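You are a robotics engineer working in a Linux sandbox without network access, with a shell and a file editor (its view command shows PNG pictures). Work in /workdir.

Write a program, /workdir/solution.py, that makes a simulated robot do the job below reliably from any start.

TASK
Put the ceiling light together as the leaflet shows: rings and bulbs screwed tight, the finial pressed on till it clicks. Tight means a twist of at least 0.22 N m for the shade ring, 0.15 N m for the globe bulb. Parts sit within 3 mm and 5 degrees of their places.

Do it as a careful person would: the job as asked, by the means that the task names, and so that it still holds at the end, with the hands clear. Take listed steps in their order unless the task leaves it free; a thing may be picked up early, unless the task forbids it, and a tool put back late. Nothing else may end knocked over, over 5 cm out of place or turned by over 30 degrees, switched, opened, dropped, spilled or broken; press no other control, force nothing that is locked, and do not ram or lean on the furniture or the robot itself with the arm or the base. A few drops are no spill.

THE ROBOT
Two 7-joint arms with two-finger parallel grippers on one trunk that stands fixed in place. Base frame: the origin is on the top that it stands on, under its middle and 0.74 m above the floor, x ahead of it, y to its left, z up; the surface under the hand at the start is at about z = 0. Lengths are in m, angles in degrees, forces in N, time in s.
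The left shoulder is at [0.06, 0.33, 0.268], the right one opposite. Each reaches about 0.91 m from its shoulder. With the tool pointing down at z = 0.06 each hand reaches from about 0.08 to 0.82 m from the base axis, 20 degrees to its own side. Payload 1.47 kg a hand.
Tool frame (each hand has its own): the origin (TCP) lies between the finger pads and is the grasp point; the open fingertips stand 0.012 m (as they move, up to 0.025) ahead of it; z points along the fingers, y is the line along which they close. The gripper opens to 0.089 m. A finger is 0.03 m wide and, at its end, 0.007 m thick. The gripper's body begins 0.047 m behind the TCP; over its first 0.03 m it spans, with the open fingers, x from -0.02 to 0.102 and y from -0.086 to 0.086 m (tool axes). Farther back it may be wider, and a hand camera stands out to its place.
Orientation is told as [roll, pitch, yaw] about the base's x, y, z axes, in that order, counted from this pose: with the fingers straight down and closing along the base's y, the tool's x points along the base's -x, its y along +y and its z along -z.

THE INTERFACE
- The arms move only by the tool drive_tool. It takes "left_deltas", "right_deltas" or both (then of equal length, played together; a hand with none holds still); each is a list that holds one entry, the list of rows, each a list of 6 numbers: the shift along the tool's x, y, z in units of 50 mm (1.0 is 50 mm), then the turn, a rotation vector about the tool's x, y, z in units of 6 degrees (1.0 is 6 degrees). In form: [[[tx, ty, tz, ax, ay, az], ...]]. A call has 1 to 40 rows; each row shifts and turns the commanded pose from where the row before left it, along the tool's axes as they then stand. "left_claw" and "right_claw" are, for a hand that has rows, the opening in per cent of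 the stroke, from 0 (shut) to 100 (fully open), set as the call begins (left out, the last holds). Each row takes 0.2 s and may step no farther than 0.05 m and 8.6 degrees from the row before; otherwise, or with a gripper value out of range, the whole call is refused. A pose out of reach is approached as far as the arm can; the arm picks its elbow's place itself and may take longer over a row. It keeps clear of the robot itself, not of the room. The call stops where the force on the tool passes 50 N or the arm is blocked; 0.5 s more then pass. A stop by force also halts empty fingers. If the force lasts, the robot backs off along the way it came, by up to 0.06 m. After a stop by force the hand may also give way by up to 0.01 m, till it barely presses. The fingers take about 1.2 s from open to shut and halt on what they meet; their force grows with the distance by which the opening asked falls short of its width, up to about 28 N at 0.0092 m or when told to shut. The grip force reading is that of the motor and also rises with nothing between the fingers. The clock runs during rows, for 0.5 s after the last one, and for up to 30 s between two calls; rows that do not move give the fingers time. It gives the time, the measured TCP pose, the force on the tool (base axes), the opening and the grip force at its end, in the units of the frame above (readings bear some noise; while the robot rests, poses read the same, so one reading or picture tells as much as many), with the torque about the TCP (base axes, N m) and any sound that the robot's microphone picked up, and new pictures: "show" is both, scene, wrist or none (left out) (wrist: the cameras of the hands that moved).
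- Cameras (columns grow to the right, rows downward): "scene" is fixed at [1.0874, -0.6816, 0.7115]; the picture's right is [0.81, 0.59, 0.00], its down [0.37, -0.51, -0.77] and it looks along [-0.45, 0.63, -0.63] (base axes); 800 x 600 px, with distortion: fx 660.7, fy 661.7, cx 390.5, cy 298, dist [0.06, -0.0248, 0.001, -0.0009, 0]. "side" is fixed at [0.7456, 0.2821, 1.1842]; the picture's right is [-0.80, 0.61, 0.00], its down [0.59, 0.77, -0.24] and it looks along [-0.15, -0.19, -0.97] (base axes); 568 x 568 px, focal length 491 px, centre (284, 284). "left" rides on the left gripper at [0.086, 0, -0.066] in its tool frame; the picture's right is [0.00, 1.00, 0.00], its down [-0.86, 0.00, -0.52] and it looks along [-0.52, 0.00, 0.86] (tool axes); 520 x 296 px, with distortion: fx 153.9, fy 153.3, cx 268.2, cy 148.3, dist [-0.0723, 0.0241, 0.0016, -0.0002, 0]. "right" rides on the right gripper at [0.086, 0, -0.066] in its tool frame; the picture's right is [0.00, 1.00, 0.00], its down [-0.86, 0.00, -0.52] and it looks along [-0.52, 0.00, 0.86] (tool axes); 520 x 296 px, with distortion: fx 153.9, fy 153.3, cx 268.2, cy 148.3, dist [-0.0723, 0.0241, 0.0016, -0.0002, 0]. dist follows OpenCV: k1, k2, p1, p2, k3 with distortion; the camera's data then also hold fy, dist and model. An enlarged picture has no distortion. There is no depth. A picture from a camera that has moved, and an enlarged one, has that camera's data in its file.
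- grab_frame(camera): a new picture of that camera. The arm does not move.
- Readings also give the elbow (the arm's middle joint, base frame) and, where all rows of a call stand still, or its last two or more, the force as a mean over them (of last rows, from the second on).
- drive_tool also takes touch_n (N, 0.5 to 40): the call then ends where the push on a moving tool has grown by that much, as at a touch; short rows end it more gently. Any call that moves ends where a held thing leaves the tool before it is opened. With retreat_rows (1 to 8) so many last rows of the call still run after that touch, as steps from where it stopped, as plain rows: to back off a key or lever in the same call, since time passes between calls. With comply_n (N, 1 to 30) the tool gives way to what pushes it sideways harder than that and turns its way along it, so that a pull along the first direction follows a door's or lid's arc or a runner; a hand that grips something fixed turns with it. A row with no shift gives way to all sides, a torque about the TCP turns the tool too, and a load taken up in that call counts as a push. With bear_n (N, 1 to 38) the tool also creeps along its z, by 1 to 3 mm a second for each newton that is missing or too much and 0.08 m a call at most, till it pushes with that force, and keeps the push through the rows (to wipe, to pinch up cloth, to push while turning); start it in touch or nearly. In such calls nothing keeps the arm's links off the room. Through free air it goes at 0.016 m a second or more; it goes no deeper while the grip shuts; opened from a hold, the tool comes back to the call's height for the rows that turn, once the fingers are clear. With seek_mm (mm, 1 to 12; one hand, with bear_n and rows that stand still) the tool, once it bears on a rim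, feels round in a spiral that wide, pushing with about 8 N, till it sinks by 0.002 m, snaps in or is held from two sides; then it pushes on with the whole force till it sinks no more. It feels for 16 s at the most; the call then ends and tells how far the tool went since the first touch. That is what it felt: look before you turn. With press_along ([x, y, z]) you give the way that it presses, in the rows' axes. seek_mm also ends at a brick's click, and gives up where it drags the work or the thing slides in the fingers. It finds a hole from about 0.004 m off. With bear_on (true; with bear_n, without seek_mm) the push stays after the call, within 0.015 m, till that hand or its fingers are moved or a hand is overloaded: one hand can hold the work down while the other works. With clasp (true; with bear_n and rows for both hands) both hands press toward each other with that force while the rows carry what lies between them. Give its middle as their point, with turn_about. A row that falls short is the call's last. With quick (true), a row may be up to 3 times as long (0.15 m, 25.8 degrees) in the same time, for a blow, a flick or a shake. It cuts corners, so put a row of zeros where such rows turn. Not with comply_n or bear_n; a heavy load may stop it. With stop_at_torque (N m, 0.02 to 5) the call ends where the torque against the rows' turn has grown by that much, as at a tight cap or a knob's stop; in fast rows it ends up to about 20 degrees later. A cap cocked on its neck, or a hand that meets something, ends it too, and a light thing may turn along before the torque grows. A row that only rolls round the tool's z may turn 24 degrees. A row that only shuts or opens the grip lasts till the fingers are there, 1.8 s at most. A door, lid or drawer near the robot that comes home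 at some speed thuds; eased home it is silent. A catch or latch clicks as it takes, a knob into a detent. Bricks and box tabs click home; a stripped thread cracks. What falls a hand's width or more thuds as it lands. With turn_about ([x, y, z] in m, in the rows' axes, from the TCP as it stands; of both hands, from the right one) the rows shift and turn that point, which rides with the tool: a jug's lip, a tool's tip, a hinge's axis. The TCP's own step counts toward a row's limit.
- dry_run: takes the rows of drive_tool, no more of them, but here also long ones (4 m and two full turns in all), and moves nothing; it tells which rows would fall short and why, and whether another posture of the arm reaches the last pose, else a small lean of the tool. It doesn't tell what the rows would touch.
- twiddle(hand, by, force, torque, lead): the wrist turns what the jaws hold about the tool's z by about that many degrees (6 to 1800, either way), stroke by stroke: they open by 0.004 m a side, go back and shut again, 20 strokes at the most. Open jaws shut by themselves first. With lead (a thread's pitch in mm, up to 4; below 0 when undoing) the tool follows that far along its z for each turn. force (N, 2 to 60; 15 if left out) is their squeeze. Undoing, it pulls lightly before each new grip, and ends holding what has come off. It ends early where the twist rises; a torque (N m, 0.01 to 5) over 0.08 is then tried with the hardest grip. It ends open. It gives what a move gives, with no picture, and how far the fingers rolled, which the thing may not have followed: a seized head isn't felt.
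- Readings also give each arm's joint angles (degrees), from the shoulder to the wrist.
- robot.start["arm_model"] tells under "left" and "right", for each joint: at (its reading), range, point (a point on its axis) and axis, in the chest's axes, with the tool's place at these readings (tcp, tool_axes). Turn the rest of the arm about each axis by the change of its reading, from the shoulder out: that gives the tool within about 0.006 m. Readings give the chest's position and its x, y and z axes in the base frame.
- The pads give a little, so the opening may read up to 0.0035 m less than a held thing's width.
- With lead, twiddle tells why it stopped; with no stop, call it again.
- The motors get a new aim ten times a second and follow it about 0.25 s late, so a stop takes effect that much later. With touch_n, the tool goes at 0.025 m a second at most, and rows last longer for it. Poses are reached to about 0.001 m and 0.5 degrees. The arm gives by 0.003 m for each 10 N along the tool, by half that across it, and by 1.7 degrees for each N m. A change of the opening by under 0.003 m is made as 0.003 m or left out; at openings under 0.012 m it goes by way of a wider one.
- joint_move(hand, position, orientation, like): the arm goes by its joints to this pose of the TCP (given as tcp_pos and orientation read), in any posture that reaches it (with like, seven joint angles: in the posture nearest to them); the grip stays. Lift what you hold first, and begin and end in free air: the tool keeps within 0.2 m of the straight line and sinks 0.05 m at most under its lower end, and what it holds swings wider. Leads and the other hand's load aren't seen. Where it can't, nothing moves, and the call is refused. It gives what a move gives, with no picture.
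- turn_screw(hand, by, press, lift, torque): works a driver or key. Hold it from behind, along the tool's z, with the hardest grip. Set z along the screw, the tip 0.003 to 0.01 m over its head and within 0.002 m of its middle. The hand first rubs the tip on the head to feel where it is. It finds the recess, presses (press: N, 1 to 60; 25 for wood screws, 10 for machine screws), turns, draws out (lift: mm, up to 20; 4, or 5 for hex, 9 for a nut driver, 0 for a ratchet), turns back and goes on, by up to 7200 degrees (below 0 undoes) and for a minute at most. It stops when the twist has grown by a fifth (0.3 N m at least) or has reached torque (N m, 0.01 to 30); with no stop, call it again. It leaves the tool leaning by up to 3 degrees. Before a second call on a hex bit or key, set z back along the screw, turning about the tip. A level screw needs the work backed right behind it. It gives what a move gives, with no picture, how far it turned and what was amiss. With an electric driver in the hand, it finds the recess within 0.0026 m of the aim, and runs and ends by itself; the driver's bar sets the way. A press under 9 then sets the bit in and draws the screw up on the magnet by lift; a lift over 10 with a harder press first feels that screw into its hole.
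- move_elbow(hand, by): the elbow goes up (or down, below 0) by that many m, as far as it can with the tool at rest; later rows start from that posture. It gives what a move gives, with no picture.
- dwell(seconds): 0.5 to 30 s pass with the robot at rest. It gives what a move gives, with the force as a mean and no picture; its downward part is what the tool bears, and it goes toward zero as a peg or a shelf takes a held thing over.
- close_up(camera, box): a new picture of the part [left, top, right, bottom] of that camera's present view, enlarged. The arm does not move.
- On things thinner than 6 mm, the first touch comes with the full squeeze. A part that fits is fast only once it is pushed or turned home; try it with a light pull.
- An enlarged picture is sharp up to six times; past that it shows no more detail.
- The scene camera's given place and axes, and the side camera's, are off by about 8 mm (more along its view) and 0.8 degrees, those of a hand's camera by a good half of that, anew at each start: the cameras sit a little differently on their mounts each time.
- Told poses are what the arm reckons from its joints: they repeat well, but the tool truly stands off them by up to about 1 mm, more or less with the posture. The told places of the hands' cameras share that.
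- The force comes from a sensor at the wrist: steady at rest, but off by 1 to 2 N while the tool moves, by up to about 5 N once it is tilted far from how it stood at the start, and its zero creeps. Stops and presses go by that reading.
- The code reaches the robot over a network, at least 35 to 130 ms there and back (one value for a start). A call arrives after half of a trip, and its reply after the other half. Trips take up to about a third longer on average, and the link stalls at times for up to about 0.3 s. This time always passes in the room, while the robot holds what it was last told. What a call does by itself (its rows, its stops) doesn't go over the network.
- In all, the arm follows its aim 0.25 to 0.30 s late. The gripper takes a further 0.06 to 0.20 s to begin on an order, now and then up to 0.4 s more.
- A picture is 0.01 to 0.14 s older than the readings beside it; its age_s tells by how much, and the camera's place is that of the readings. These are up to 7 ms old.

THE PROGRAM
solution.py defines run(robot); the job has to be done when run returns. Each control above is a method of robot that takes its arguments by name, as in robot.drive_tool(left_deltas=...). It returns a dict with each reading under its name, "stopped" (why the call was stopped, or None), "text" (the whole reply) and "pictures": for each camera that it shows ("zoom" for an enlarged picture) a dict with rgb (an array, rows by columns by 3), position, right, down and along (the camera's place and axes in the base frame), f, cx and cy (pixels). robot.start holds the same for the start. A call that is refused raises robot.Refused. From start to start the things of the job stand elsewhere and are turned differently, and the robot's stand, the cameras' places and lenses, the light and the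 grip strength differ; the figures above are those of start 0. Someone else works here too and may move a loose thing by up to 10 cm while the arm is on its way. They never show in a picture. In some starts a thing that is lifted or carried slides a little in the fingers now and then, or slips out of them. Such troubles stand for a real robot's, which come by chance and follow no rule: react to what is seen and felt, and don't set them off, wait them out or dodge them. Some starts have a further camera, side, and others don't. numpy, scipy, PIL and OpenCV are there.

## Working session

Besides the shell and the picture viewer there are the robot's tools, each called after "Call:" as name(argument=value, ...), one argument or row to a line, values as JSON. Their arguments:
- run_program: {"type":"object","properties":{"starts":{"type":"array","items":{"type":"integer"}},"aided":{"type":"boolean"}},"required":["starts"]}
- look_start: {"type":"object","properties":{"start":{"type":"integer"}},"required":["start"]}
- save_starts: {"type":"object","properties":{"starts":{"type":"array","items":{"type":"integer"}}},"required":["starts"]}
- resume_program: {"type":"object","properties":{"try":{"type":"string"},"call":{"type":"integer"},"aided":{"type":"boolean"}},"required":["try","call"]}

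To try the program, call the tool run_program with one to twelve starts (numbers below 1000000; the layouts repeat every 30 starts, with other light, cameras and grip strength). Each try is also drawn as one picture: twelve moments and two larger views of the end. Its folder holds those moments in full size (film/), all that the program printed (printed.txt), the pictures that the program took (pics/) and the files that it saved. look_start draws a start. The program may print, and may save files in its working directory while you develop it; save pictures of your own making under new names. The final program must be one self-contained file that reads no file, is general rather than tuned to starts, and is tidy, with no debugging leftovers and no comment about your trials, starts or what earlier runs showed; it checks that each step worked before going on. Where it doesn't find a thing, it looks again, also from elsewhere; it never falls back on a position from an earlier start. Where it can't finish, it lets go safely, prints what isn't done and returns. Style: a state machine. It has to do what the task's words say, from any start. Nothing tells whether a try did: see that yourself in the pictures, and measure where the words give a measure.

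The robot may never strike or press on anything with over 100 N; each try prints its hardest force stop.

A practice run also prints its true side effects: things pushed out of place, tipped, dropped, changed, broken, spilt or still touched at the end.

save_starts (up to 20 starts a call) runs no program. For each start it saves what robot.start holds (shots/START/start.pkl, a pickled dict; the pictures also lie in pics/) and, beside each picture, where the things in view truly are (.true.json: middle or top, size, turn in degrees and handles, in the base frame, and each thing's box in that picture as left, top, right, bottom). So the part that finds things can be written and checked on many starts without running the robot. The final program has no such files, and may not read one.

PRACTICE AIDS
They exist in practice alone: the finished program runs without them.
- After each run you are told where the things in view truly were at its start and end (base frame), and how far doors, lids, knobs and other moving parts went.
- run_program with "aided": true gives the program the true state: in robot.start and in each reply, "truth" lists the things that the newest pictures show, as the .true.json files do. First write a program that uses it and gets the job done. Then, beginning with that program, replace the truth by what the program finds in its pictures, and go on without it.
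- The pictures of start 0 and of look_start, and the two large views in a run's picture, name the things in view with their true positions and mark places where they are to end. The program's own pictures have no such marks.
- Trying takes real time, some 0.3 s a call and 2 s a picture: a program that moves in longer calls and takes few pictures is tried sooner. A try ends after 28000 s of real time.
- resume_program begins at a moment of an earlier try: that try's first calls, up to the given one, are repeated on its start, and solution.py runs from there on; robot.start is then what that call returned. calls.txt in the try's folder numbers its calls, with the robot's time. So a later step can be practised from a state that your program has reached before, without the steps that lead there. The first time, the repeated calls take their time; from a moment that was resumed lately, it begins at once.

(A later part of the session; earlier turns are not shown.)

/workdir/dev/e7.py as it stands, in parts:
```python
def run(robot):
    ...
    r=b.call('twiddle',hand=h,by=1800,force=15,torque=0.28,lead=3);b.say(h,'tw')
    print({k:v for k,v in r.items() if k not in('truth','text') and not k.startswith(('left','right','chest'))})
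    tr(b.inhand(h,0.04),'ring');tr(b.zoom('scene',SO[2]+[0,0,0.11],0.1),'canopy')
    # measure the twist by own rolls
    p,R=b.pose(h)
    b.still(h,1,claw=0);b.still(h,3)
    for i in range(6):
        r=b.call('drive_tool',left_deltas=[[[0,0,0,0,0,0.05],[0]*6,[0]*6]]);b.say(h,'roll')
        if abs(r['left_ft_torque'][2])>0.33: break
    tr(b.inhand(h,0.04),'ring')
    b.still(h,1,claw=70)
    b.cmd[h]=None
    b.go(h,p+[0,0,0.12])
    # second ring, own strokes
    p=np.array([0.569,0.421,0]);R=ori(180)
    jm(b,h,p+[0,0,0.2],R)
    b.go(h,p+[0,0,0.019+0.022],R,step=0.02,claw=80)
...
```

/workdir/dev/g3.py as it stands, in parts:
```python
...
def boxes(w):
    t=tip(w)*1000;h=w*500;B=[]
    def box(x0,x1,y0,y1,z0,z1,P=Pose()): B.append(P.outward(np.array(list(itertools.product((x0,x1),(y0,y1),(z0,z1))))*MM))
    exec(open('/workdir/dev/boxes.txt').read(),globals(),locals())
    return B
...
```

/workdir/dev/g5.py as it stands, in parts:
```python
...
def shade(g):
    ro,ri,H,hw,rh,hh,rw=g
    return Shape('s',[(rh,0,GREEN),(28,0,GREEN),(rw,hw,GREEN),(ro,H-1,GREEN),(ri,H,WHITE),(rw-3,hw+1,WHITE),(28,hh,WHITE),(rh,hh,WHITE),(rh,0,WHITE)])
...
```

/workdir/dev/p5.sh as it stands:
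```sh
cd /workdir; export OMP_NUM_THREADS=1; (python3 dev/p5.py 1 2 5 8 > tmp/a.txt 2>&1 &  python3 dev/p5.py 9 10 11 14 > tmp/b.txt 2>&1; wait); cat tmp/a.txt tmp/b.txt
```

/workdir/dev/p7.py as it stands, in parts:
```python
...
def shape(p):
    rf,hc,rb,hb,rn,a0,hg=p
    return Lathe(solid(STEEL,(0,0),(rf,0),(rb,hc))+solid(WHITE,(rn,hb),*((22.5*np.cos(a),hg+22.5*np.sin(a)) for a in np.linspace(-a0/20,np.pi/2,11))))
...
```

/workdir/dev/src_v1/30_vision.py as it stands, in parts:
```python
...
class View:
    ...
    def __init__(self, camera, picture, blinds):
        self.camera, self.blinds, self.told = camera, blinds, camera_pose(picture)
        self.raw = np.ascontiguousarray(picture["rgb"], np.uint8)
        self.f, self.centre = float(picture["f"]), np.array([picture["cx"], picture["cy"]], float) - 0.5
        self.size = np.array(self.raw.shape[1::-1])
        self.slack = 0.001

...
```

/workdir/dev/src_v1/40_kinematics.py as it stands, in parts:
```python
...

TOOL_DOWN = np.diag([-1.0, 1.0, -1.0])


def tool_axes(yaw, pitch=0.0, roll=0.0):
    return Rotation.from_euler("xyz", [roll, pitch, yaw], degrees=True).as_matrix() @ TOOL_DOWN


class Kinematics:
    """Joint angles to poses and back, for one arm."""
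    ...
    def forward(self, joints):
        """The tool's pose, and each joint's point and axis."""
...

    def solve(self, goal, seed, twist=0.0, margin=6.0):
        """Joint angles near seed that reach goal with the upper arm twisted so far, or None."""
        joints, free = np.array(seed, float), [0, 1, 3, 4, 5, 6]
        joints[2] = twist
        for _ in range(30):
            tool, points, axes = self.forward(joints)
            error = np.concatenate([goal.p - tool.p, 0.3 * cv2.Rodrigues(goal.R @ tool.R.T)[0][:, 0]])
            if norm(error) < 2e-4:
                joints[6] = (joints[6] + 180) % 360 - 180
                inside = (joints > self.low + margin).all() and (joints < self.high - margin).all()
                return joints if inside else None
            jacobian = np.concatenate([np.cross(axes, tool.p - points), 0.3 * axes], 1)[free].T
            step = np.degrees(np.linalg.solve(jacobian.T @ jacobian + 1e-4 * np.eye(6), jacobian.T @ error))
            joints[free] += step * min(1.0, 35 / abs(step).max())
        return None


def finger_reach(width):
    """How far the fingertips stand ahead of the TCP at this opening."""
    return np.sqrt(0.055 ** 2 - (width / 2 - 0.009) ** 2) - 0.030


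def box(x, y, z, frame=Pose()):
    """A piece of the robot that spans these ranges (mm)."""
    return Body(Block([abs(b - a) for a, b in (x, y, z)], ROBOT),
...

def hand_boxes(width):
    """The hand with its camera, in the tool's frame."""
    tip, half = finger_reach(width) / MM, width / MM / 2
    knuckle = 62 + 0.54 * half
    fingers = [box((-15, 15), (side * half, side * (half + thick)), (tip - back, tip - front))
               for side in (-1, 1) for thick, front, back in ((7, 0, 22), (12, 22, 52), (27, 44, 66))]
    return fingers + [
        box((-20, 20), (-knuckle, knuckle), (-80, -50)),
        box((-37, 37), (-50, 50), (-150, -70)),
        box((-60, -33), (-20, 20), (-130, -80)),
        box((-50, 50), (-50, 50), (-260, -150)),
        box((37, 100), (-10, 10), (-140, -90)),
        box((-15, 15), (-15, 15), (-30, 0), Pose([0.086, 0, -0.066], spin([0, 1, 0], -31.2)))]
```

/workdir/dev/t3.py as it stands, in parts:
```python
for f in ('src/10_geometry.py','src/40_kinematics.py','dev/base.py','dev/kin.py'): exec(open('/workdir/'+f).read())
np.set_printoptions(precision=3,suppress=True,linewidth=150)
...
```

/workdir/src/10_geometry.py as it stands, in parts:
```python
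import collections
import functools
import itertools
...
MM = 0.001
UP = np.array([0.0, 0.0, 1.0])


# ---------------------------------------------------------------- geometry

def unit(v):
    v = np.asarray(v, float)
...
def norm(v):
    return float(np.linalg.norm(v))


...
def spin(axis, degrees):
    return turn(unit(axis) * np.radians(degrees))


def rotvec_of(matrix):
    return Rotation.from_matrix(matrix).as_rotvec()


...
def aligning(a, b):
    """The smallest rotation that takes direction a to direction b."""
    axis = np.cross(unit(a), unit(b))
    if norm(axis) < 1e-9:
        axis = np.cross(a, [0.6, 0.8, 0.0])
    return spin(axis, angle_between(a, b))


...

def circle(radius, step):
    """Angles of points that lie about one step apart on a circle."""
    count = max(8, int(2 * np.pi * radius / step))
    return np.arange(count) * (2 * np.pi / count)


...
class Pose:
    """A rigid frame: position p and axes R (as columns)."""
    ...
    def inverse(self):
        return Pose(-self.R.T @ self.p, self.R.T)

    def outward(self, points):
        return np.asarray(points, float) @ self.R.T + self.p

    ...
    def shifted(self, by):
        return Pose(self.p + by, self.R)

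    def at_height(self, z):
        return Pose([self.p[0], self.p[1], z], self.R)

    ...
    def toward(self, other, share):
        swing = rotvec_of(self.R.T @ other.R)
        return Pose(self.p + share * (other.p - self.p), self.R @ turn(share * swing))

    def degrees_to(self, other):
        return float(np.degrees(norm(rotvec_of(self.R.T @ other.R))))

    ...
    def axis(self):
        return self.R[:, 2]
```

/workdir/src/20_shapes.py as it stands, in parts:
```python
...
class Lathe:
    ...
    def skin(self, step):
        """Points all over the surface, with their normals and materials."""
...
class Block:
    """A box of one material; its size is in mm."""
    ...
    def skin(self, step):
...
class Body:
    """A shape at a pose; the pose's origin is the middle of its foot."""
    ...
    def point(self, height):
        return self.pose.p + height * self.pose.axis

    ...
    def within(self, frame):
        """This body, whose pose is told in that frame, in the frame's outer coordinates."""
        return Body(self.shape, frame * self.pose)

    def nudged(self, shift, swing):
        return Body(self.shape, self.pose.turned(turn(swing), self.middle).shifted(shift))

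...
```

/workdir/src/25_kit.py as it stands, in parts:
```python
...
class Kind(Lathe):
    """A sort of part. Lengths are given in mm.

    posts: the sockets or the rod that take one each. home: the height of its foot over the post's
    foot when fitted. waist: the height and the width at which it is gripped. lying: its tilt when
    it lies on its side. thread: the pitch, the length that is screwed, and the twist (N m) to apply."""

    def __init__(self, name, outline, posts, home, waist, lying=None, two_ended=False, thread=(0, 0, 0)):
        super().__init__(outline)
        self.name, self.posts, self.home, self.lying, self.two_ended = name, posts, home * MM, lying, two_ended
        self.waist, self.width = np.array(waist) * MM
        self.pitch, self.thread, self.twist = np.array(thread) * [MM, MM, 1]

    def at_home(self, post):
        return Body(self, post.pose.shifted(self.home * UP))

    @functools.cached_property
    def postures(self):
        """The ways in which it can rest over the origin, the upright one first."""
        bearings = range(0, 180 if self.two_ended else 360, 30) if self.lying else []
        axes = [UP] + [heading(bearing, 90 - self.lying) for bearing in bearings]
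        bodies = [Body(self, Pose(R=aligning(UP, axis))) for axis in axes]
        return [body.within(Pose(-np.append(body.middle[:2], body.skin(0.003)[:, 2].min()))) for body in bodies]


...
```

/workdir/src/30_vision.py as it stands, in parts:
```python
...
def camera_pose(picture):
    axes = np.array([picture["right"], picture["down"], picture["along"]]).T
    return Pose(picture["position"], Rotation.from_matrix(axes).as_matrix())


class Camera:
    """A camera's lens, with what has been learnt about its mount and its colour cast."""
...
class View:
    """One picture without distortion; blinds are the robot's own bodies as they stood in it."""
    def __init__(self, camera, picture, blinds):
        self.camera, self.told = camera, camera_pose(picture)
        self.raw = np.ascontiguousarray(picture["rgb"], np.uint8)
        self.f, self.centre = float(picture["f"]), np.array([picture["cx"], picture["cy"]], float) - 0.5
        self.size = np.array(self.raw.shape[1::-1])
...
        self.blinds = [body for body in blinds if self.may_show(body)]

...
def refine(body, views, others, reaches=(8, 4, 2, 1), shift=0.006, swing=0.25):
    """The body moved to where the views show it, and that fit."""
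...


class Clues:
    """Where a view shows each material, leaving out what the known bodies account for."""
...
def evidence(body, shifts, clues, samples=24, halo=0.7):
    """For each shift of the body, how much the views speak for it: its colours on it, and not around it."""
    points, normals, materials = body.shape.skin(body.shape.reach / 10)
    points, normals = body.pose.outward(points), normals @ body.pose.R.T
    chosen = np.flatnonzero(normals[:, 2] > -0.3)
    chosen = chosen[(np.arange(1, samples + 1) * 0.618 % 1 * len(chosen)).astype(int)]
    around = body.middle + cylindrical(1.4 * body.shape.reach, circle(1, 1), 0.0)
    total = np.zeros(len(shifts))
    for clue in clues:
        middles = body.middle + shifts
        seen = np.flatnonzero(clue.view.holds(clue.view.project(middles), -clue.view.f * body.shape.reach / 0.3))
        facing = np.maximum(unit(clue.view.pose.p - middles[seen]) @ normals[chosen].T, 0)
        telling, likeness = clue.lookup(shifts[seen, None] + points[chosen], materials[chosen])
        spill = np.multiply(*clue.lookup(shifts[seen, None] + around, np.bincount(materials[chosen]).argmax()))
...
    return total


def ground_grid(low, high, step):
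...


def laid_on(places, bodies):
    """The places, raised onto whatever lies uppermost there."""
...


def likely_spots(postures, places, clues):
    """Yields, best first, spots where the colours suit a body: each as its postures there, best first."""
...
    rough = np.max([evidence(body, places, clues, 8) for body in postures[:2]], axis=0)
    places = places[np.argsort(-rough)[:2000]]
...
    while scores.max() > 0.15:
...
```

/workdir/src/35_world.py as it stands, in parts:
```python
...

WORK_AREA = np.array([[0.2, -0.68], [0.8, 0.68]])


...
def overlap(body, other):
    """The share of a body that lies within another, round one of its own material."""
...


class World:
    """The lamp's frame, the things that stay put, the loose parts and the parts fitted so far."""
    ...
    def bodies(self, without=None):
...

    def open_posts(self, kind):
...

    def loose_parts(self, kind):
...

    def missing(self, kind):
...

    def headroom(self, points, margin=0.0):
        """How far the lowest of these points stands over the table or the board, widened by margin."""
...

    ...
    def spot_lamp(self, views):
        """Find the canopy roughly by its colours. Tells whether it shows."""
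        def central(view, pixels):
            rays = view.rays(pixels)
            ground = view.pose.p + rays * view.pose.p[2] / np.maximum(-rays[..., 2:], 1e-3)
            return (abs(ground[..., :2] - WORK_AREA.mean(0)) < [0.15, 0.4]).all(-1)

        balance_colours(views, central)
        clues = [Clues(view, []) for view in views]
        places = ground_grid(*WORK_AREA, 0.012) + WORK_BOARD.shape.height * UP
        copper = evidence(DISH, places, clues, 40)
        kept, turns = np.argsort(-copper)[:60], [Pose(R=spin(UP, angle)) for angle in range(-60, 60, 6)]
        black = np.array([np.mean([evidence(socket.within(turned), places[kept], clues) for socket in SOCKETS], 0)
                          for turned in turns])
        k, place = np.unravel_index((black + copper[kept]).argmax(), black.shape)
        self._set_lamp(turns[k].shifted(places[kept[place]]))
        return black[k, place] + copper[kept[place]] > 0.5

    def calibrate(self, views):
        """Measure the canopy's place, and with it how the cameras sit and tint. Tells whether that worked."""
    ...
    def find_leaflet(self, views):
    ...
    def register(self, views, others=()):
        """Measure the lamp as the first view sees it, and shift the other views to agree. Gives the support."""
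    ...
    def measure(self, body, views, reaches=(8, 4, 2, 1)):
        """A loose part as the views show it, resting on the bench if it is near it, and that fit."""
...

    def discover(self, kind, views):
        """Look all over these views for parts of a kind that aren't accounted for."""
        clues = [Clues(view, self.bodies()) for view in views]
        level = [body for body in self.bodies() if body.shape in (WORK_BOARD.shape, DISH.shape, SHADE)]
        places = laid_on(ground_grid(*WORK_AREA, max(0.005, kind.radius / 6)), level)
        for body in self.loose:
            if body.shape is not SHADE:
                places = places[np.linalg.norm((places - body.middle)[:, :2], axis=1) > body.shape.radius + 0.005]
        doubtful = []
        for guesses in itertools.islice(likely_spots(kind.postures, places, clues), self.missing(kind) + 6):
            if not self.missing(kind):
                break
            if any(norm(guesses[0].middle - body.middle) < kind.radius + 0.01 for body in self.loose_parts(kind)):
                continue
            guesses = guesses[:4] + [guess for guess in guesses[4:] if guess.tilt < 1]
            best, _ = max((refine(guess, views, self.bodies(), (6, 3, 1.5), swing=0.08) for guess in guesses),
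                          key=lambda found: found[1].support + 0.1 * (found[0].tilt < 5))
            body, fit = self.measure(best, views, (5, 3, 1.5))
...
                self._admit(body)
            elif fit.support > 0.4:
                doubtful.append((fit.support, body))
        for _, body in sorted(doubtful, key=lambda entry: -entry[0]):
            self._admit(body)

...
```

```bash
cd /workdir && python3 - <<'EOF'
s=open('src/30_vision.py').read()
a=s.index('def likely_spots(')
s=s[:a]+'''def likely_spots(postures, places, clues):
    """Yields, best first, spots where the colours suit a body: each as its postures there, best first."""
    reach = postures[0].shape.reach
    rough = np.max([evidence(body, places, clues, 8) for body in postures[:2]], axis=0)
    places = places[np.argsort(-rough)[:2000]]
    scores = np.max([evidence(body, places, clues) for body in postures[::2]], axis=0)
    while scores.max() > 0.15:
        best = places[scores.argmax()]
        near = best + reach * ground_grid((-0.8, -0.8), (0.85, 0.85), 0.1)
        fine = np.stack([evidence(body, near, clues, 120, halo=0) for body in postures])
        yield [postures[k].within(Pose(near[fine[k].argmax()])) for k in np.argsort(-fine.max(1))]
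        scores[np.linalg.norm((places - best)[:, :2], axis=1) < reach] = -1


'''
s=s.replace('''        gain = likeness - 0.2 - halo * spill.mean(1, keepdims=True)
        total[seen] += (facing * telling * gain).sum(1) / facing.sum(1)''','''        gain = likeness - 0.3 - halo * spill.mean(1, keepdims=True)
        total[seen] += (facing * telling * gain).mean(1) / 0.35''')
s=s.replace("normals[chosen].T, 1e-3)","normals[chosen].T, 0)").replace("self.slack = 0.001","self.slack = 0.002")
open('src/30_vision.py','w').write(s)
s=open('src/35_world.py').read()
s=s.replace("refine(guess, views, self.bodies(), (8, 4, 2))","refine(guess, views, self.bodies(), (6, 3, 1.5), swing=0.08)")
s=s.replace("if fit.support > 0.6:\n                self._admit","if fit.support > 0.55:\n                self._admit")
open('src/35_world.py','w').write(s)
EOF
sh dev/p5.sh | grep -vE "(shade|tube) miss 0"
```

```text
== 1 True [-2.  0.  0.] 0 True [0.14 0.71 0.  ] 0.1 leaf [(array([0.67, 4.05, 0.  ]), 0.3)] 2.7s
  e bulb miss 0 3.5s 0.95/494:1.6,1  0.94/428:1.5,1  0.93/409:1.5,0
  sleeve miss 0 2.6s 0.81/406:0.8,0  0.85/357:0.5,0  0.81/420:1.0,0
  e ring miss 0 1.3s 0.78/431:0.7,0  0.71/365:1.0,0  0.71/358:1.4,-0
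  finial miss 0 1.8s 0.80/225:1.4,2
== 2 False [ 238. -554.    0.] 60 False [ 238. -554.    0.] 60.0 leaf [(array([ 20.31, 180.08,   0.  ]), 0.7)] 2.0s
  e bulb miss 1 5.8s 0.47/556:FALSE[0.67 0.23]  0.46/425:FALSE[0.43 0.29]  0.14/579:FALSE[0.44 0.2 ]  0.26/571:FALSE[0.43 0.22]  0.15/496:FALSE[0.41 0.22]  0.14/318:FALSE[0.24 0.57]  0.02/287:FALSE[0.38 0.3 ]  0.00/420:FALSE[0.38 0.13]  0.47/556:FALSE[0.67 0.23]
  sleeve miss 1 2.7s 0.59/500:6.5,1  0.35/469:FALSE[ 0.59 -0.19]  0.74/205:FALSE[ 0.72 -0.17]  0.28/436:FALSE[ 0.4  -0.18]
  e ring miss 3 1.3s 0.37/509:FALSE[0.58 0.34]  0.18/586:FALSE[0.52 0.23]  0.20/569:FALSE[0.53 0.22]  0.10/449:FALSE[0.57 0.4 ]  0.12/561:FALSE[0.6  0.14]
  finial miss 0 4.1s 0.27/162:FALSE[ 0.61 -0.19]  0.26/156:FALSE[ 0.61 -0.2 ]  0.32/216:FALSE[ 0.58 -0.17]  0.26/149:FALSE[ 0.59 -0.2 ]  0.19/168:FALSE[ 0.6  -0.19]  0.61/67:FALSE[ 0.51 -0.19]  0.44/152:FALSE[0.73 0.41]
== 5 True [ 10. -14.   0.] 0 True [ 0.66 -0.52  0.  ] 0.3 leaf [(array([ 2.15, -1.72,  0.  ]), 0.1)] 2.7s
  e bulb miss 0 3.5s 0.90/540:0.9,0  0.95/422:0.8,1  0.89/352:2.1,-1
  sleeve miss 0 2.6s 0.77/526:1.7,0  0.80/457:2.0,0  0.76/402:2.3,1
  e ring miss 0 1.3s 0.75/487:0.5,1  0.82/392:0.4,1  0.68/464:1.1,1
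  finial miss 0 1.6s 0.55/185:6.9,-93
== 8 True [10. -2.  0.] 0 True [-0.04 -0.47  0.  ] 0.0 leaf [(array([ 0.82, -1.59,  0.  ]), 0.4)] 2.8s
  e bulb miss 0 3.5s 0.83/493:1.2,0  0.88/510:0.5,0  0.74/494:0.8,0
  sleeve miss 0 2.6s 0.81/447:0.6,1  0.83/385:0.9,1  0.78/318:0.9,1
  e ring miss 0 1.3s 0.69/411:0.7,1  0.72/365:0.8,1  0.51/288:1.3,1
  finial miss 0 2.3s 0.43/163:2.4,10  0.39/149:FALSE[0.47 0.24]
== 9 True [ 10. -12.   0.] 0 True [-0.23 -0.8   0.  ] 0.1 leaf [(array([ 0.44, -0.24,  0.  ]), 0.0)] 2.8s
  e bulb miss 0 3.6s 0.88/429:1.0,0  0.89/432:0.9,-0  0.74/303:2.3,0
  sleeve miss 0 2.7s 0.84/499:1.3,0  0.84/498:1.1,0  0.82/442:1.1,0
  e ring miss 0 1.2s 0.65/433:1.4,1  0.60/404:1.9,0  0.61/357:1.4,1
  finial miss 0 1.7s 0.61/135:2.8,4
== 10 True [-2. -2.  0.] 0 True [-0.07 -0.06  0.  ] 0.1 leaf [(array([ 0.32, -2.13,  0.  ]), 0.1)] 2.8s
  e bulb miss 0 4.1s 0.82/534:0.5,0  0.93/455:0.7,1  0.44/169:FALSE[0.19 0.25]  0.30/179:FALSE[0.22 0.25]  0.76/307:1.6,0
  sleeve miss 0 2.7s 0.85/453:1.1,1  0.83/418:1.2,1  0.77/347:1.0,1
  e ring miss 0 1.3s 0.59/400:1.2,5  0.67/386:0.8,0  0.51/434:2.8,7
  finial miss 0 1.9s 0.72/149:1.6,3
== 11 True [10. 10.  0.] 0 True [0.45 0.56 0.  ] 0.1 leaf [(array([1.38, 0.43, 0.  ]), 0.2)] 2.7s
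  e bulb miss 0 3.4s 0.91/463:1.4,0  0.81/424:1.6,0  0.90/440:1.6,1
  sleeve miss 0 2.7s 0.83/463:0.4,0  0.81/533:1.3,1  0.89/351:0.5,1
  e ring miss 0 1.3s 0.70/454:1.0,0  0.79/414:1.1,1  0.69/413:0.9,0
  finial miss 0 2.0s 0.61/169:2.6,5
== 14 True [10. -2.  0.] 0 True [-0.14  0.75  0.  ] 0.0 leaf [(array([0.27, 0.04, 0.  ]), 0.4)] 2.8s
  e bulb miss 0 3.4s 0.84/516:1.1,-0  0.76/363:1.1,-1  0.88/431:1.2,1
  sleeve miss 0 2.6s 0.86/440:0.3,0  0.76/416:4.3,8  0.84/363:0.8,1
  e ring miss 0 1.2s 0.73/388:1.8,2  0.58/423:1.2,0  0.65/513:1.4,0
  finial miss 0 1.8s 0.62/142:1.4,4
```

```bash
cd /workdir && python3 - <<'EOF'
s=open('src/10_geometry.py').read()
s=s.replace("import functools","import enum\nimport functools")
s=s.replace('''UP = np.array([0.0, 0.0, 1.0])
''','''UP = np.array([0.0, 0.0, 1.0])


class Setback(Exception):
    """A step did not go as it should."""
''')
s=s.replace('''def circle(radius''','''def bearing_of(direction):
    return float(np.degrees(np.arctan2(direction[1], direction[0])))


def circle(radius''')
open('src/10_geometry.py','w').write(s)

s=open('src/35_world.py').read()
s=s.replace("WORK_AREA = np.array([[0.2, -0.68], [0.8, 0.68]])","WORK_AREA = np.array([[0.2, -0.68], [0.8, 0.68]])\nSHARED_AREA = np.array([[0.35, -0.3], [0.7, 0.3]])")
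s=s.replace("(abs(ground[..., :2] - WORK_AREA.mean(0)) < [0.15, 0.4])","(abs(ground[..., :2] - SHARED_AREA.mean(0)) < [0.15, 0.4])")
s=s.replace("places = ground_grid(*WORK_AREA, 0.012) + WORK","places = ground_grid(*SHARED_AREA, 0.012) + WORK")
s=s.replace("return black[k, place] + copper[kept[place]] > 0.5","return black[k, place] + copper[kept[place]] > 0.3")
a=s.index('    def discover(')
s=s[:a]+'''    def _best_of(self, guesses, views):
        """Of several guesses at one part, the one that fits best, measured."""
        rough = sorted((refine(guess, views, self.bodies(), (6, 3, 1.5), swing=0.08) for guess in guesses),
                       key=lambda found: -found[1].support)
        return max((self.measure(body, views, (5, 3, 1.5)) for body, _ in rough[:2]),
                   key=lambda found: found[1].support + 0.08 * (found[0].tilt < 10 and found[0].shape.two_ended))

    def discover(self, kind, views):
        """Look all over these views for parts of a kind that aren't accounted for."""
        if not self.missing(kind):
            return
        clues = [Clues(view, self.bodies()) for view in views]
        level = [body for body in self.bodies() if body.shape in (WORK_BOARD.shape, DISH.shape, SHADE)]
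        places = laid_on(ground_grid(*WORK_AREA, max(0.005, kind.radius / 6)), level)
        for body in self.loose:
            if body.shape is not SHADE:
                places = places[np.linalg.norm((places - body.middle)[:, :2], axis=1) > body.shape.radius + 0.005]
        on_posts = [[kind.at_home(post).within(self.frame.shifted(kind.thread / 2 * UP))]
                    for post in self.open_posts(kind)]
        spots = itertools.islice(likely_spots(kind.postures, places, clues), self.missing(kind) + 6)
        doubtful = []
        for guesses in itertools.chain(spots, on_posts):
            if any(norm(guesses[0].middle - body.middle) < kind.radius for body in self.loose_parts(kind)):
                continue
            body, fit = self._best_of(guesses[:4] + [guess for guess in guesses[4:] if guess.tilt < 1], views)
            if fit.support > 0.55:
                self._admit(body)
            elif fit.support > 0.4:
                doubtful.append((fit.support, body))
            if not self.missing(kind):
                break
        for _, body in sorted(doubtful, key=lambda entry: -entry[0]):
            self._admit(body)

    def _admit(self, body):
        if self.missing(body.shape) and max(overlap(body, other) for other in self.bodies()) < 0.3:
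            self.loose.append(body)

    def follow(self, part, views):
        """Measure a loose part anew. Gives it as it lies now, or None if it has left its place."""
        self.loose.remove(part)
        found = [self.measure(part, views)]
        if part.shape is FINIAL or found[0][1].support < 0.6:
            ground = Pose(np.append(part.middle[:2], part.skin(0.003)[:, 2].min()))
            found.append(self._best_of([posture.within(ground) for posture in part.shape.postures], views))
        body, fit = max(found, key=lambda entry: entry[1].support + 0.03 * (entry is found[0]))
        if fit.support < 0.35:
            return None
        self.loose.append(body)
        return body

    def review(self, parts, views):
        """Drop those of these loose parts that the views show to be gone, and seek them again."""
        for part in parts:
            found, fit = self.measure(part, views)
            if fit.edges > 60 and (fit.support < 0.25 or fit.support > 0.5 and norm(found.middle - part.middle) > 0.008):
                self.loose.remove(part)
                self.discover(part.shape, views)

    def post_under(self, part):
        """The post that a loose part has been set onto, if any."""
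        for post in self.open_posts(part.shape):
            x, y, z = (self.frame * post.pose).inward(part.pose.p)
            if np.hypot(x, y) < 0.007 and part.shape.home - 0.005 < z < post.shape.height - 0.005 and part.tilt < 30:
                return post
        return None


'''
open('src/35_world.py','w').write(s)

s=open('src/40_kinematics.py').read()
s=s.replace("def solve(self, goal, seed, twist=0.0, margin=6.0):\n        \"\"\"Joint angles near seed that reach goal with the upper arm twisted so far, or None.\"\"\"","def solve(self, goal, seed=(20, 10, 0, 110, 0, 60, 0), margin=8.0):\n        \"\"\"Joint angles near seed that reach goal without twisting the upper arm further, or None.\"\"\"").replace("        joints[2] = twist\n","")
s=s.replace('''        return None


def finger_reach''','''        return None

    def limbs(self, joints):
        """The upper arm and the forearm."""
        _, (_, shoulder, _, elbow, wrist, _, _), _ = self.forward(joints)
        return [Body(shape, Pose(start, aligning(UP, end - start)))
                for shape, start, end in ((UPPER_ARM, shoulder, elbow), (FOREARM, elbow, wrist))]


def finger_reach''')
s=s.replace("TOOL_DOWN = np.diag([-1.0, 1.0, -1.0])\n","TOOL_DOWN = np.diag([-1.0, 1.0, -1.0])\nFULL_OPENING = 0.089\nUPPER_ARM, FOREARM = Block((110, 110, 350), ROBOT), Block((100, 100, 400), ROBOT)\n")
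s=s.replace("def hand_boxes(width):","@functools.cache\ndef hand_boxes(width):")
s+='''@functools.cache
def hand_corners(width):
    return np.concatenate([piece.skin(1.0) for piece in hand_boxes(width)])


'''
open('src/40_kinematics.py','w').write(s)
EOF
cat > src/50_rig.py <<'EOF'
class Arm:
    """One arm. aim is its commanded pose, from which drive_tool counts its rows."""

    def __init__(self, rig, side):
        self.rig, self.side, self.sign = rig, side, 1 if side == "left" else -1
        self.model = Kinematics(rig.readings["arm_model"][side], np.array(rig.readings["chest position"]))
        self.camera_mount = self.pose.inverse() * camera_pose(rig.readings["pictures"][side])
        self.aim = self.pose
        self.lookout = Pose([0.5, 0.48 * self.sign, 0.3], tool_axes(270 * self.sign))

    def reading(self, name):
        return np.array(self.rig.readings[f"{self.side}_{name}"], float)

    @property
    def pose(self):
        return Pose(self.reading("tcp_pos"), tool_axes(*self.reading("orientation")[::-1]))

    @property
    def joints(self):
        return self.reading("joint angles")

    @property
    def width(self):
        return float(np.clip(self.reading("grip_width"), 0, FULL_OPENING))

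    def _play(self, rows, goal, opening=None, **options):
        """Play rows of shifts (m) and turns (degrees) that lead to goal. Gives the reason for a stop, if any."""
        if opening is not None:
            options[f"{self.side}_claw"] = float(np.clip(100 * opening / FULL_OPENING, 0, 100))
        rows, stopped = (np.array(rows) / np.repeat([0.05, 6.0], 3)).tolist(), None
        while rows and not stopped:
            stopped = self.rig.call("drive_tool", **{f"{self.side}_deltas": [rows[:40]]}, **options)["stopped"]
            rows = rows[40:]
        self._note_aim(goal, stopped or "bear_n" in options)
        return stopped

    def _note_aim(self, goal, astray):
        there = norm(self.pose.p - goal.p) < 0.0012 and self.pose.degrees_to(goal) < 0.8
        self.aim = goal if there and not astray else self.pose

    def follow(self, legs, rest=0, **options):
        """Go in straight lines; each leg is a pose and the length of its rows."""
        rows, start = [], self.aim
        for goal, step in legs:
            count = int(max(norm(goal.p - start.p) / step, start.degrees_to(goal) / 8)) + 1
            poses = [start.toward(goal, k / count) for k in range(count + 1)]
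            moves = [before.inverse() * after for before, after in zip(poses, poses[1:])]
            rows += [[*move.p, *np.degrees(rotvec_of(move.R))] for move in moves]
            start = goal
        return self._play(rows + [[0.0] * 6] * rest, start, **options)

    def move(self, goal, step=0.03, **options):
        """Go straight to a pose through free air and come to rest there."""
        for _ in range(3):
            stopped = self.follow([(goal, step)], rest=1, **options)
            if stopped:
                raise Setback(stopped)
            if self.aim is goal:
                return
        if norm(self.pose.p - goal.p) > 0.003:
            raise Setback("the hand fell short of its pose")

    def hold(self, rows=1, **options):
        return self._play([[0.0] * 6] * rows, self.aim, **options)

    def twist(self, degrees, about=Pose(), step=23.0, rest=0, **options):
        """Turn about the z axis of a frame that rides with the tool."""
        count = int(abs(degrees) / (step if about.axis[2] == 1 else min(step, 8.4))) + 1
        rows = [[0, 0, 0, *(about.axis * degrees / count)]] * count + [[0.0] * 6] * rest
        if about.p.any():
            options["turn_about"] = about.p.tolist()
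        return self._play(rows, self.aim * Pose().turned(spin(about.axis, degrees), about.p), **options)

    def fly(self, goal, joints):
        orientation = Rotation.from_matrix(goal.R @ TOOL_DOWN).as_euler("xyz", degrees=True)
        stopped = self.rig.call("joint_move", hand=self.side, position=goal.p.tolist(),
                                orientation=orientation.tolist(), like=joints.tolist())["stopped"]
        self._note_aim(goal, stopped)
        if stopped:
            raise Setback(stopped)

    def holds(self, kind):
        return max(kind.width - 0.005, 0.0015) < self.width < kind.width + 0.004

    def bodies(self):
        return [piece.within(self.pose) for piece in hand_boxes(self.width)] + self.model.limbs(self.joints)


class Rig:
    """The robot, with its latest readings and the sounds that it has heard."""

    def __init__(self, robot):
        self.robot, self.readings, self.sounds = robot, robot.start, []
        pictures = robot.start["pictures"]
        self.cameras = {name: Camera(name, pictures[name]) for name in ("left", "right", "scene")}
        self.scene_pose = camera_pose(pictures["scene"])
        self.arms = [Arm(self, side) for side in ("left", "right")]

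    def call(self, control, **arguments):
        reply = getattr(self.robot, control)(**arguments)
        if "left_tcp_pos" in reply:
            self.readings = reply
        self.sounds += [line for line in reply["text"].splitlines() if line.startswith("heard")]
        return reply

    def heard(self, *words):
        return any(word in sound for word in words for sound in self.sounds)

    def _view(self, camera, corners):
        picture = self.call("close_up", camera=camera.name, box=[int(k) for k in np.ravel(corners)])["pictures"]["zoom"]
        return View(camera, picture, [body for arm in self.arms for body in arm.bodies()])

    def overview(self):
        return self._view(self.cameras["scene"], [(0, 0), self.cameras["scene"].size])

    def look_down(self, arm):
        """A wide view of what lies ahead of a hand's fingers."""
        camera = self.cameras[arm.side]
        return self._view(camera, camera.size * [(0.2, 0), (0.82, 0.62)])

    def look_at(self, point, radius, arm=None):
        """An enlarged view of a ball of space, from that arm's hand or else from the scene camera."""
        camera = self.cameras[arm.side if arm else "scene"]
        local = (arm.pose * arm.camera_mount if arm else self.scene_pose).inward(point)
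        local = local + radius * np.concatenate([np.eye(3)[:2], -np.eye(3)[:2]]) @ aligning(UP, local).T
        flat = np.clip(local / np.maximum(local[:, 2:], 0.01), [-1.6, -1, 1], [1.6, 1, 1])
        pixels = cv2.projectPoints(flat, np.zeros(3), np.zeros(3), camera.matrix, camera.distortion)[0][:, 0]
        low = np.clip(pixels.min(0), 0, camera.size - 40)
        return self._view(camera, [low, np.clip(pixels.max(0), low + 40, camera.size)])


EOF
cat > src/60_planner.py <<'EOF'
# ---------------------------------------------------------------- planning

TRAVEL_HEIGHT = 0.17
TOP_GRIP = 0.012
STRAIGHT = 8.0

Pick = collections.namedtuple("Pick", "cost arm part tool opening")
Place = collections.namedtuple("Place", "cost post tool stroke")


def clearance(points, pieces):
    """The least distance from these points to these boxes."""
    beyond = [np.maximum(abs(piece.pose.inward(points) - piece.shape.half * UP) - piece.shape.half, 0)
              for piece in pieces]
    return float(np.sqrt((np.concatenate(beyond) ** 2).sum(1).min(initial=1.0)))


def crowding(gap):
    """The cost of passing this close to something."""
    return np.inf if gap < 0.0015 else (max(0.012 - gap, 0) / 0.005) ** 2


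def aloft(tool, load=None):
    """This pose, raised till the hand and its load are above everything on the bench."""
    points = np.concatenate([hand_corners(0.02), hand_corners(FULL_OPENING)] + ([load.skin(0.005)] if load else []))
    return tool.shifted(max(TRAVEL_HEIGHT - tool.outward(points)[:, 2].min(), 0) * UP)


def slant(load):
    """The angle between the fingers and the axis of the part in them."""
    return 180 - load.tilt


def rim_grasps(shade):
    for bearing, flip in itertools.product(range(0, 360, 15), (0, 180)):
        wall = shade.pose * Pose(R=spin(UP, bearing)) * Pose([0, 0.0651, 0.03], tool_axes(0, roll=-15) @ spin(UP, flip))
        yield 0.0, wall.shifted((0.011 - finger_reach(SHADE.width)) * wall.axis)


def grasp_attitudes(part):
    """Yields costs and tool axes with which a part can be taken across its waist."""
    if part.tilt < 35:
        upright = aligning(UP, part.pose.axis) if part.tilt > 4 else np.eye(3)
        for yaw, lean in itertools.product(range(0, 360, 15), (0, -20, 20)):
            yield abs(lean) / 5, upright @ tool_axes(yaw, lean)
        return
    ends = (0, 180) if part.shape.two_ended else (0,)
    skews = (0, -18, 18, -36, 36) if part.shape is BULB else (0,)
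    for end, skew, lean, roll, flip in itertools.product(ends, skews, range(0, 61, 10), (0, -18, 18), (0, 180)):
        axes = tool_axes(bearing_of(part.pose.axis) + end + skew, lean) @ spin(UP, flip)
        yield (lean / 45) ** 2 + (skew / 30) ** 2 + (roll / 16) ** 2, spin(part.pose.axis, roll) @ axes


def as_held(part, tool):
    """The part in the tool's frame; of a two-ended one, the end that points away from the hand is its foot."""
    load = part.within(tool.inverse())
    return load.nudged(0.0, np.pi * load.pose.R[:, 0]) if part.shape.two_ended and load.tilt < 90 else load


class Planner:
    """Finds grasps, placings and ways for one arm, while the other waits at its lookout."""

    def __init__(self, world, arm, without=()):
        self.world, self.arm = world, arm
        idle = next(other for other in arm.rig.arms if other is not arm)
        bodies = [body for body in world.bodies() if body not in without and body.shape is not WORK_BOARD.shape]
        bodies += [piece.within(idle.lookout) for piece in hand_boxes(FULL_OPENING)]
        bodies += idle.model.limbs(idle.model.solve(idle.lookout))
        self.points = np.concatenate([body.skin(0.005 if isinstance(body.shape, Lathe) else 0.012) for body in bodies])

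    def room(self, tool, *widths):
        """How far the hand keeps from everything, at each of these openings; 0 if it meets the bench."""
        if min(self.world.headroom(tool.outward(hand_corners(width)), 0.002) for width in widths) < 0.001:
            return 0.0
        local = tool.inward(self.points)
        local = local[(local[:, 2] < 0.05) & (abs(local[:, 1]) < 0.11) & (abs(local[:, 0] - 0.025) < 0.11)]
        return min(0.025, *(clearance(local, hand_boxes(width)) for width in widths))

    def strain(self, tool, load=None):
        """The cost of the arm's postures on the way down to this pose."""
        low = self.arm.model.solve(tool)
        high = None if low is None else self.arm.model.solve(aloft(tool, load))
        if high is None or abs(high - low).max() > 50 or clearance(self.points, self.arm.model.limbs(low)) < 0.015:
            return np.inf
        stretched, folded = max(50 - min(low[3], high[3]), 0) / 20, max(low[3] - 150, 0) / 15
        straight_wrist = max(25 - min(abs(low[5]), abs(high[5])), 0) / 10
        across = max(-self.arm.sign * (tool.p[1] - self.world.frame.p[1]), -0.1) / 0.1
        return stretched ** 2 + folded ** 2 + straight_wrist ** 2 + across + 1 + abs(high - self.arm.joints).max() / 400

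    def grasps(self, part):
        """Yields costs and tool poses that hold a part with the fingertips off the bench."""
        if part.shape is SHADE:
            yield from rim_grasps(part)
            return
        width, reach = part.shape.width, finger_reach(part.shape.width)
        for cost, axes in grasp_attitudes(part):
            load = as_held(part, Pose(R=axes))
            waist = axes @ load.point(part.shape.waist)
            tool = Pose(waist - (TOP_GRIP if part.tilt < 35 else reach - 0.014) * axes[:, 2], axes)
            tool = tool.shifted(max(0.002 - self.world.headroom(tool.outward(hand_corners(width)), 0.002), 0) * UP)
            x, _, z = tool.inward(waist)
            bite = min(0.015 - abs(x), reach - z)
            if bite > 0.004:
                yield cost + (slant(load) / 45) ** 2 + (max(0.008 - bite, 0) / 0.003) ** 2, tool

    def picks(self, part, shunned):
        """Yields the ways to pick up a part, roughly the best first."""
        width, options = part.shape.width, []
        for cost, tool in self.grasps(part):
            cost += 5 * sum(norm(tool.p - bad.p) < 0.015 and tool.degrees_to(bad) < 25 for bad in shunned)
            options.append(min(Pick(cost + extra + crowding(self.room(tool, width, width + play)),
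                                    self.arm, part, tool, width + play) for play, extra in ((0.02, 0), (0.01, 1.2))
                               ) if self.room(tool, width + 0.01) > 0.0015 else None)
        for pick in sorted(filter(None, options), key=lambda pick: pick.cost):
            above = [pick.tool.shifted(height * UP) for height in (0.015, 0.03, 0.05, 0.08)]
            if np.isfinite(pick.cost) and min(self.room(tool, pick.opening) for tool in above) > 0.0015:
                cost = pick.cost + self.strain(pick.tool, as_held(part, pick.tool))
                if np.isfinite(cost):
                    yield pick._replace(cost=cost)

    def best_pick(self, part, shunned):
        """The best way to pick up a part from which it can also be fitted, or None."""
        found, costs = [], {}
        for pick in sorted(itertools.islice(self.picks(part, shunned), 40), key=lambda pick: pick.cost):
            load = as_held(part, pick.tool)
            attitude = tuple(np.round(load.pose.axis, 1))
            if attitude not in costs:
                place = self.best_place(load, self.world.open_posts(part.shape))
                costs[attitude] = place.cost if place else np.inf
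            found.append(pick._replace(cost=pick.cost + costs[attitude]))
            if np.isfinite(list(costs.values())).sum() > 3:
                break
        return cheapest(found)

    def best_place(self, load, posts):
        """The best way to set the part in the hand onto one of these posts, or None."""
        kind, options = load.shape, []
        for post in posts:
            seat = kind.at_home(post).within(self.world.frame).pose.p
            turned = kind.pitch and slant(load) < STRAIGHT
            tools = [Pose(seat + (0 if turned else kind.thread) * UP, spin(UP, -angle)) * load.pose.inverse()
                     for angle in range(0, 360, 15)]
            gaps = np.array([self.room(tool, kind.width, kind.width + 0.012) for tool in tools])
            for k in np.argsort(-gaps)[:(gaps > 0.0015).sum()]:
                cost, stroke = crowding(gaps[k]) + self.strain(tools[k], load), 0
                if turned and np.isfinite(cost):
                    free = 15 * (np.cumprod(np.roll(gaps, -k) > 0.0015).sum() - 1)
                    stroke = min(free, self.roll_left(tools[k]))
                    cost += 600 / stroke if stroke > 40 else np.inf
                elif kind.pitch:
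                    cost += 4
                options.append(Place(cost, post, tools[k], stroke))
        return cheapest(options)

    def roll_left(self, tool):
        """How far the wrist can roll on from this pose."""
        joints = self.arm.model.solve(tool)
        way = np.sign(self.arm.model.forward(joints)[2][6] @ tool.axis)
        return self.arm.model.high[6] - 20 - way * joints[6] if abs(joints[6]) < self.arm.model.high[6] - 15 else 0

    def stand_over(self, point, shunned=()):
        """An easy pose with the fingers pointing down at this point."""
        tools = [Pose(point, tool_axes(yaw)) for yaw in range(0, 360, 30)]
        return min(tools, key=lambda tool: self.strain(tool) + sum(tool.degrees_to(bad) < 80 for bad in shunned))

    def route(self, start, end, load, depth=3):
        """The postures between these two by which the arm keeps clear of everything."""
        model, gaps, heights = self.arm.model, [], []
        for joints in np.linspace(start, end, 3 + int(abs(end - start).max() / 8)):
            tool = model.forward(joints)[0]
            pieces = model.limbs(joints) + ([bounds(load).within(tool)] if load else [])
            gaps.append(min(self.room(tool, self.arm.width), clearance(self.points, pieces)))
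            heights.append(tool.p[2])
        if min(gaps) >= min(0.015, gaps[0], gaps[-1]) and min(heights) > min(heights[0], heights[-1]) - 0.035:
            return []
        middle = (start + end) / 2
        tool = model.forward(middle)[0]
        via = model.solve(tool.at_height(max(tool.p[2], heights[0], heights[-1]) + 0.03), middle, margin=1)
        if via is None or not depth:
            raise Setback("there is no clear way for the arm")
        return self.route(start, via, load, depth - 1) + [via] + self.route(via, end, load, depth - 1)


def cheapest(options):
    return min((option for option in options if option and np.isfinite(option.cost)),
               key=lambda option: option.cost, default=None)


def bounds(part):
    size = np.array([2 * part.shape.radius, 2 * part.shape.radius, part.shape.height]) / MM
    return Body(Block(size, ROBOT), part.pose)


EOF
cat > src/70_job.py <<'EOF'
# ---------------------------------------------------------------- the job

# Where the left hand stands to look: x and y from the lamp, its height and its yaw. The right hand mirrors them.
LAMP_STANDS = ((0.01, -0.02, 0.21, 295), (-0.01, 0.02, 0.25, 120))
SIDE_STANDS = ((-0.02, 0.22, 0.3, 100),)
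SEARCH_STANDS = ((-0.1, 0.42, 0.27, 200), (0.08, 0.36, 0.27, 150), (0.08, 0.1, 0.27, 200), (-0.1, 0.12, 0.28, 160))
EASIEST_FIRST = (SHADE, BULB, SLEEVE, RING, TUBE, FINIAL)
SETBACKS_ALLOWED = 10


class State(enum.Enum):
    SURVEY = "survey"
    CHOOSE = "choose"
    SEARCH = "search"
    APPROACH = "approach"
    GRASP = "grasp"
    CARRY = "carry"
    INSERT = "insert"
    SCREW = "screw"
    RELEASE = "release"
    PRESS = "press"
    CHECK = "check"
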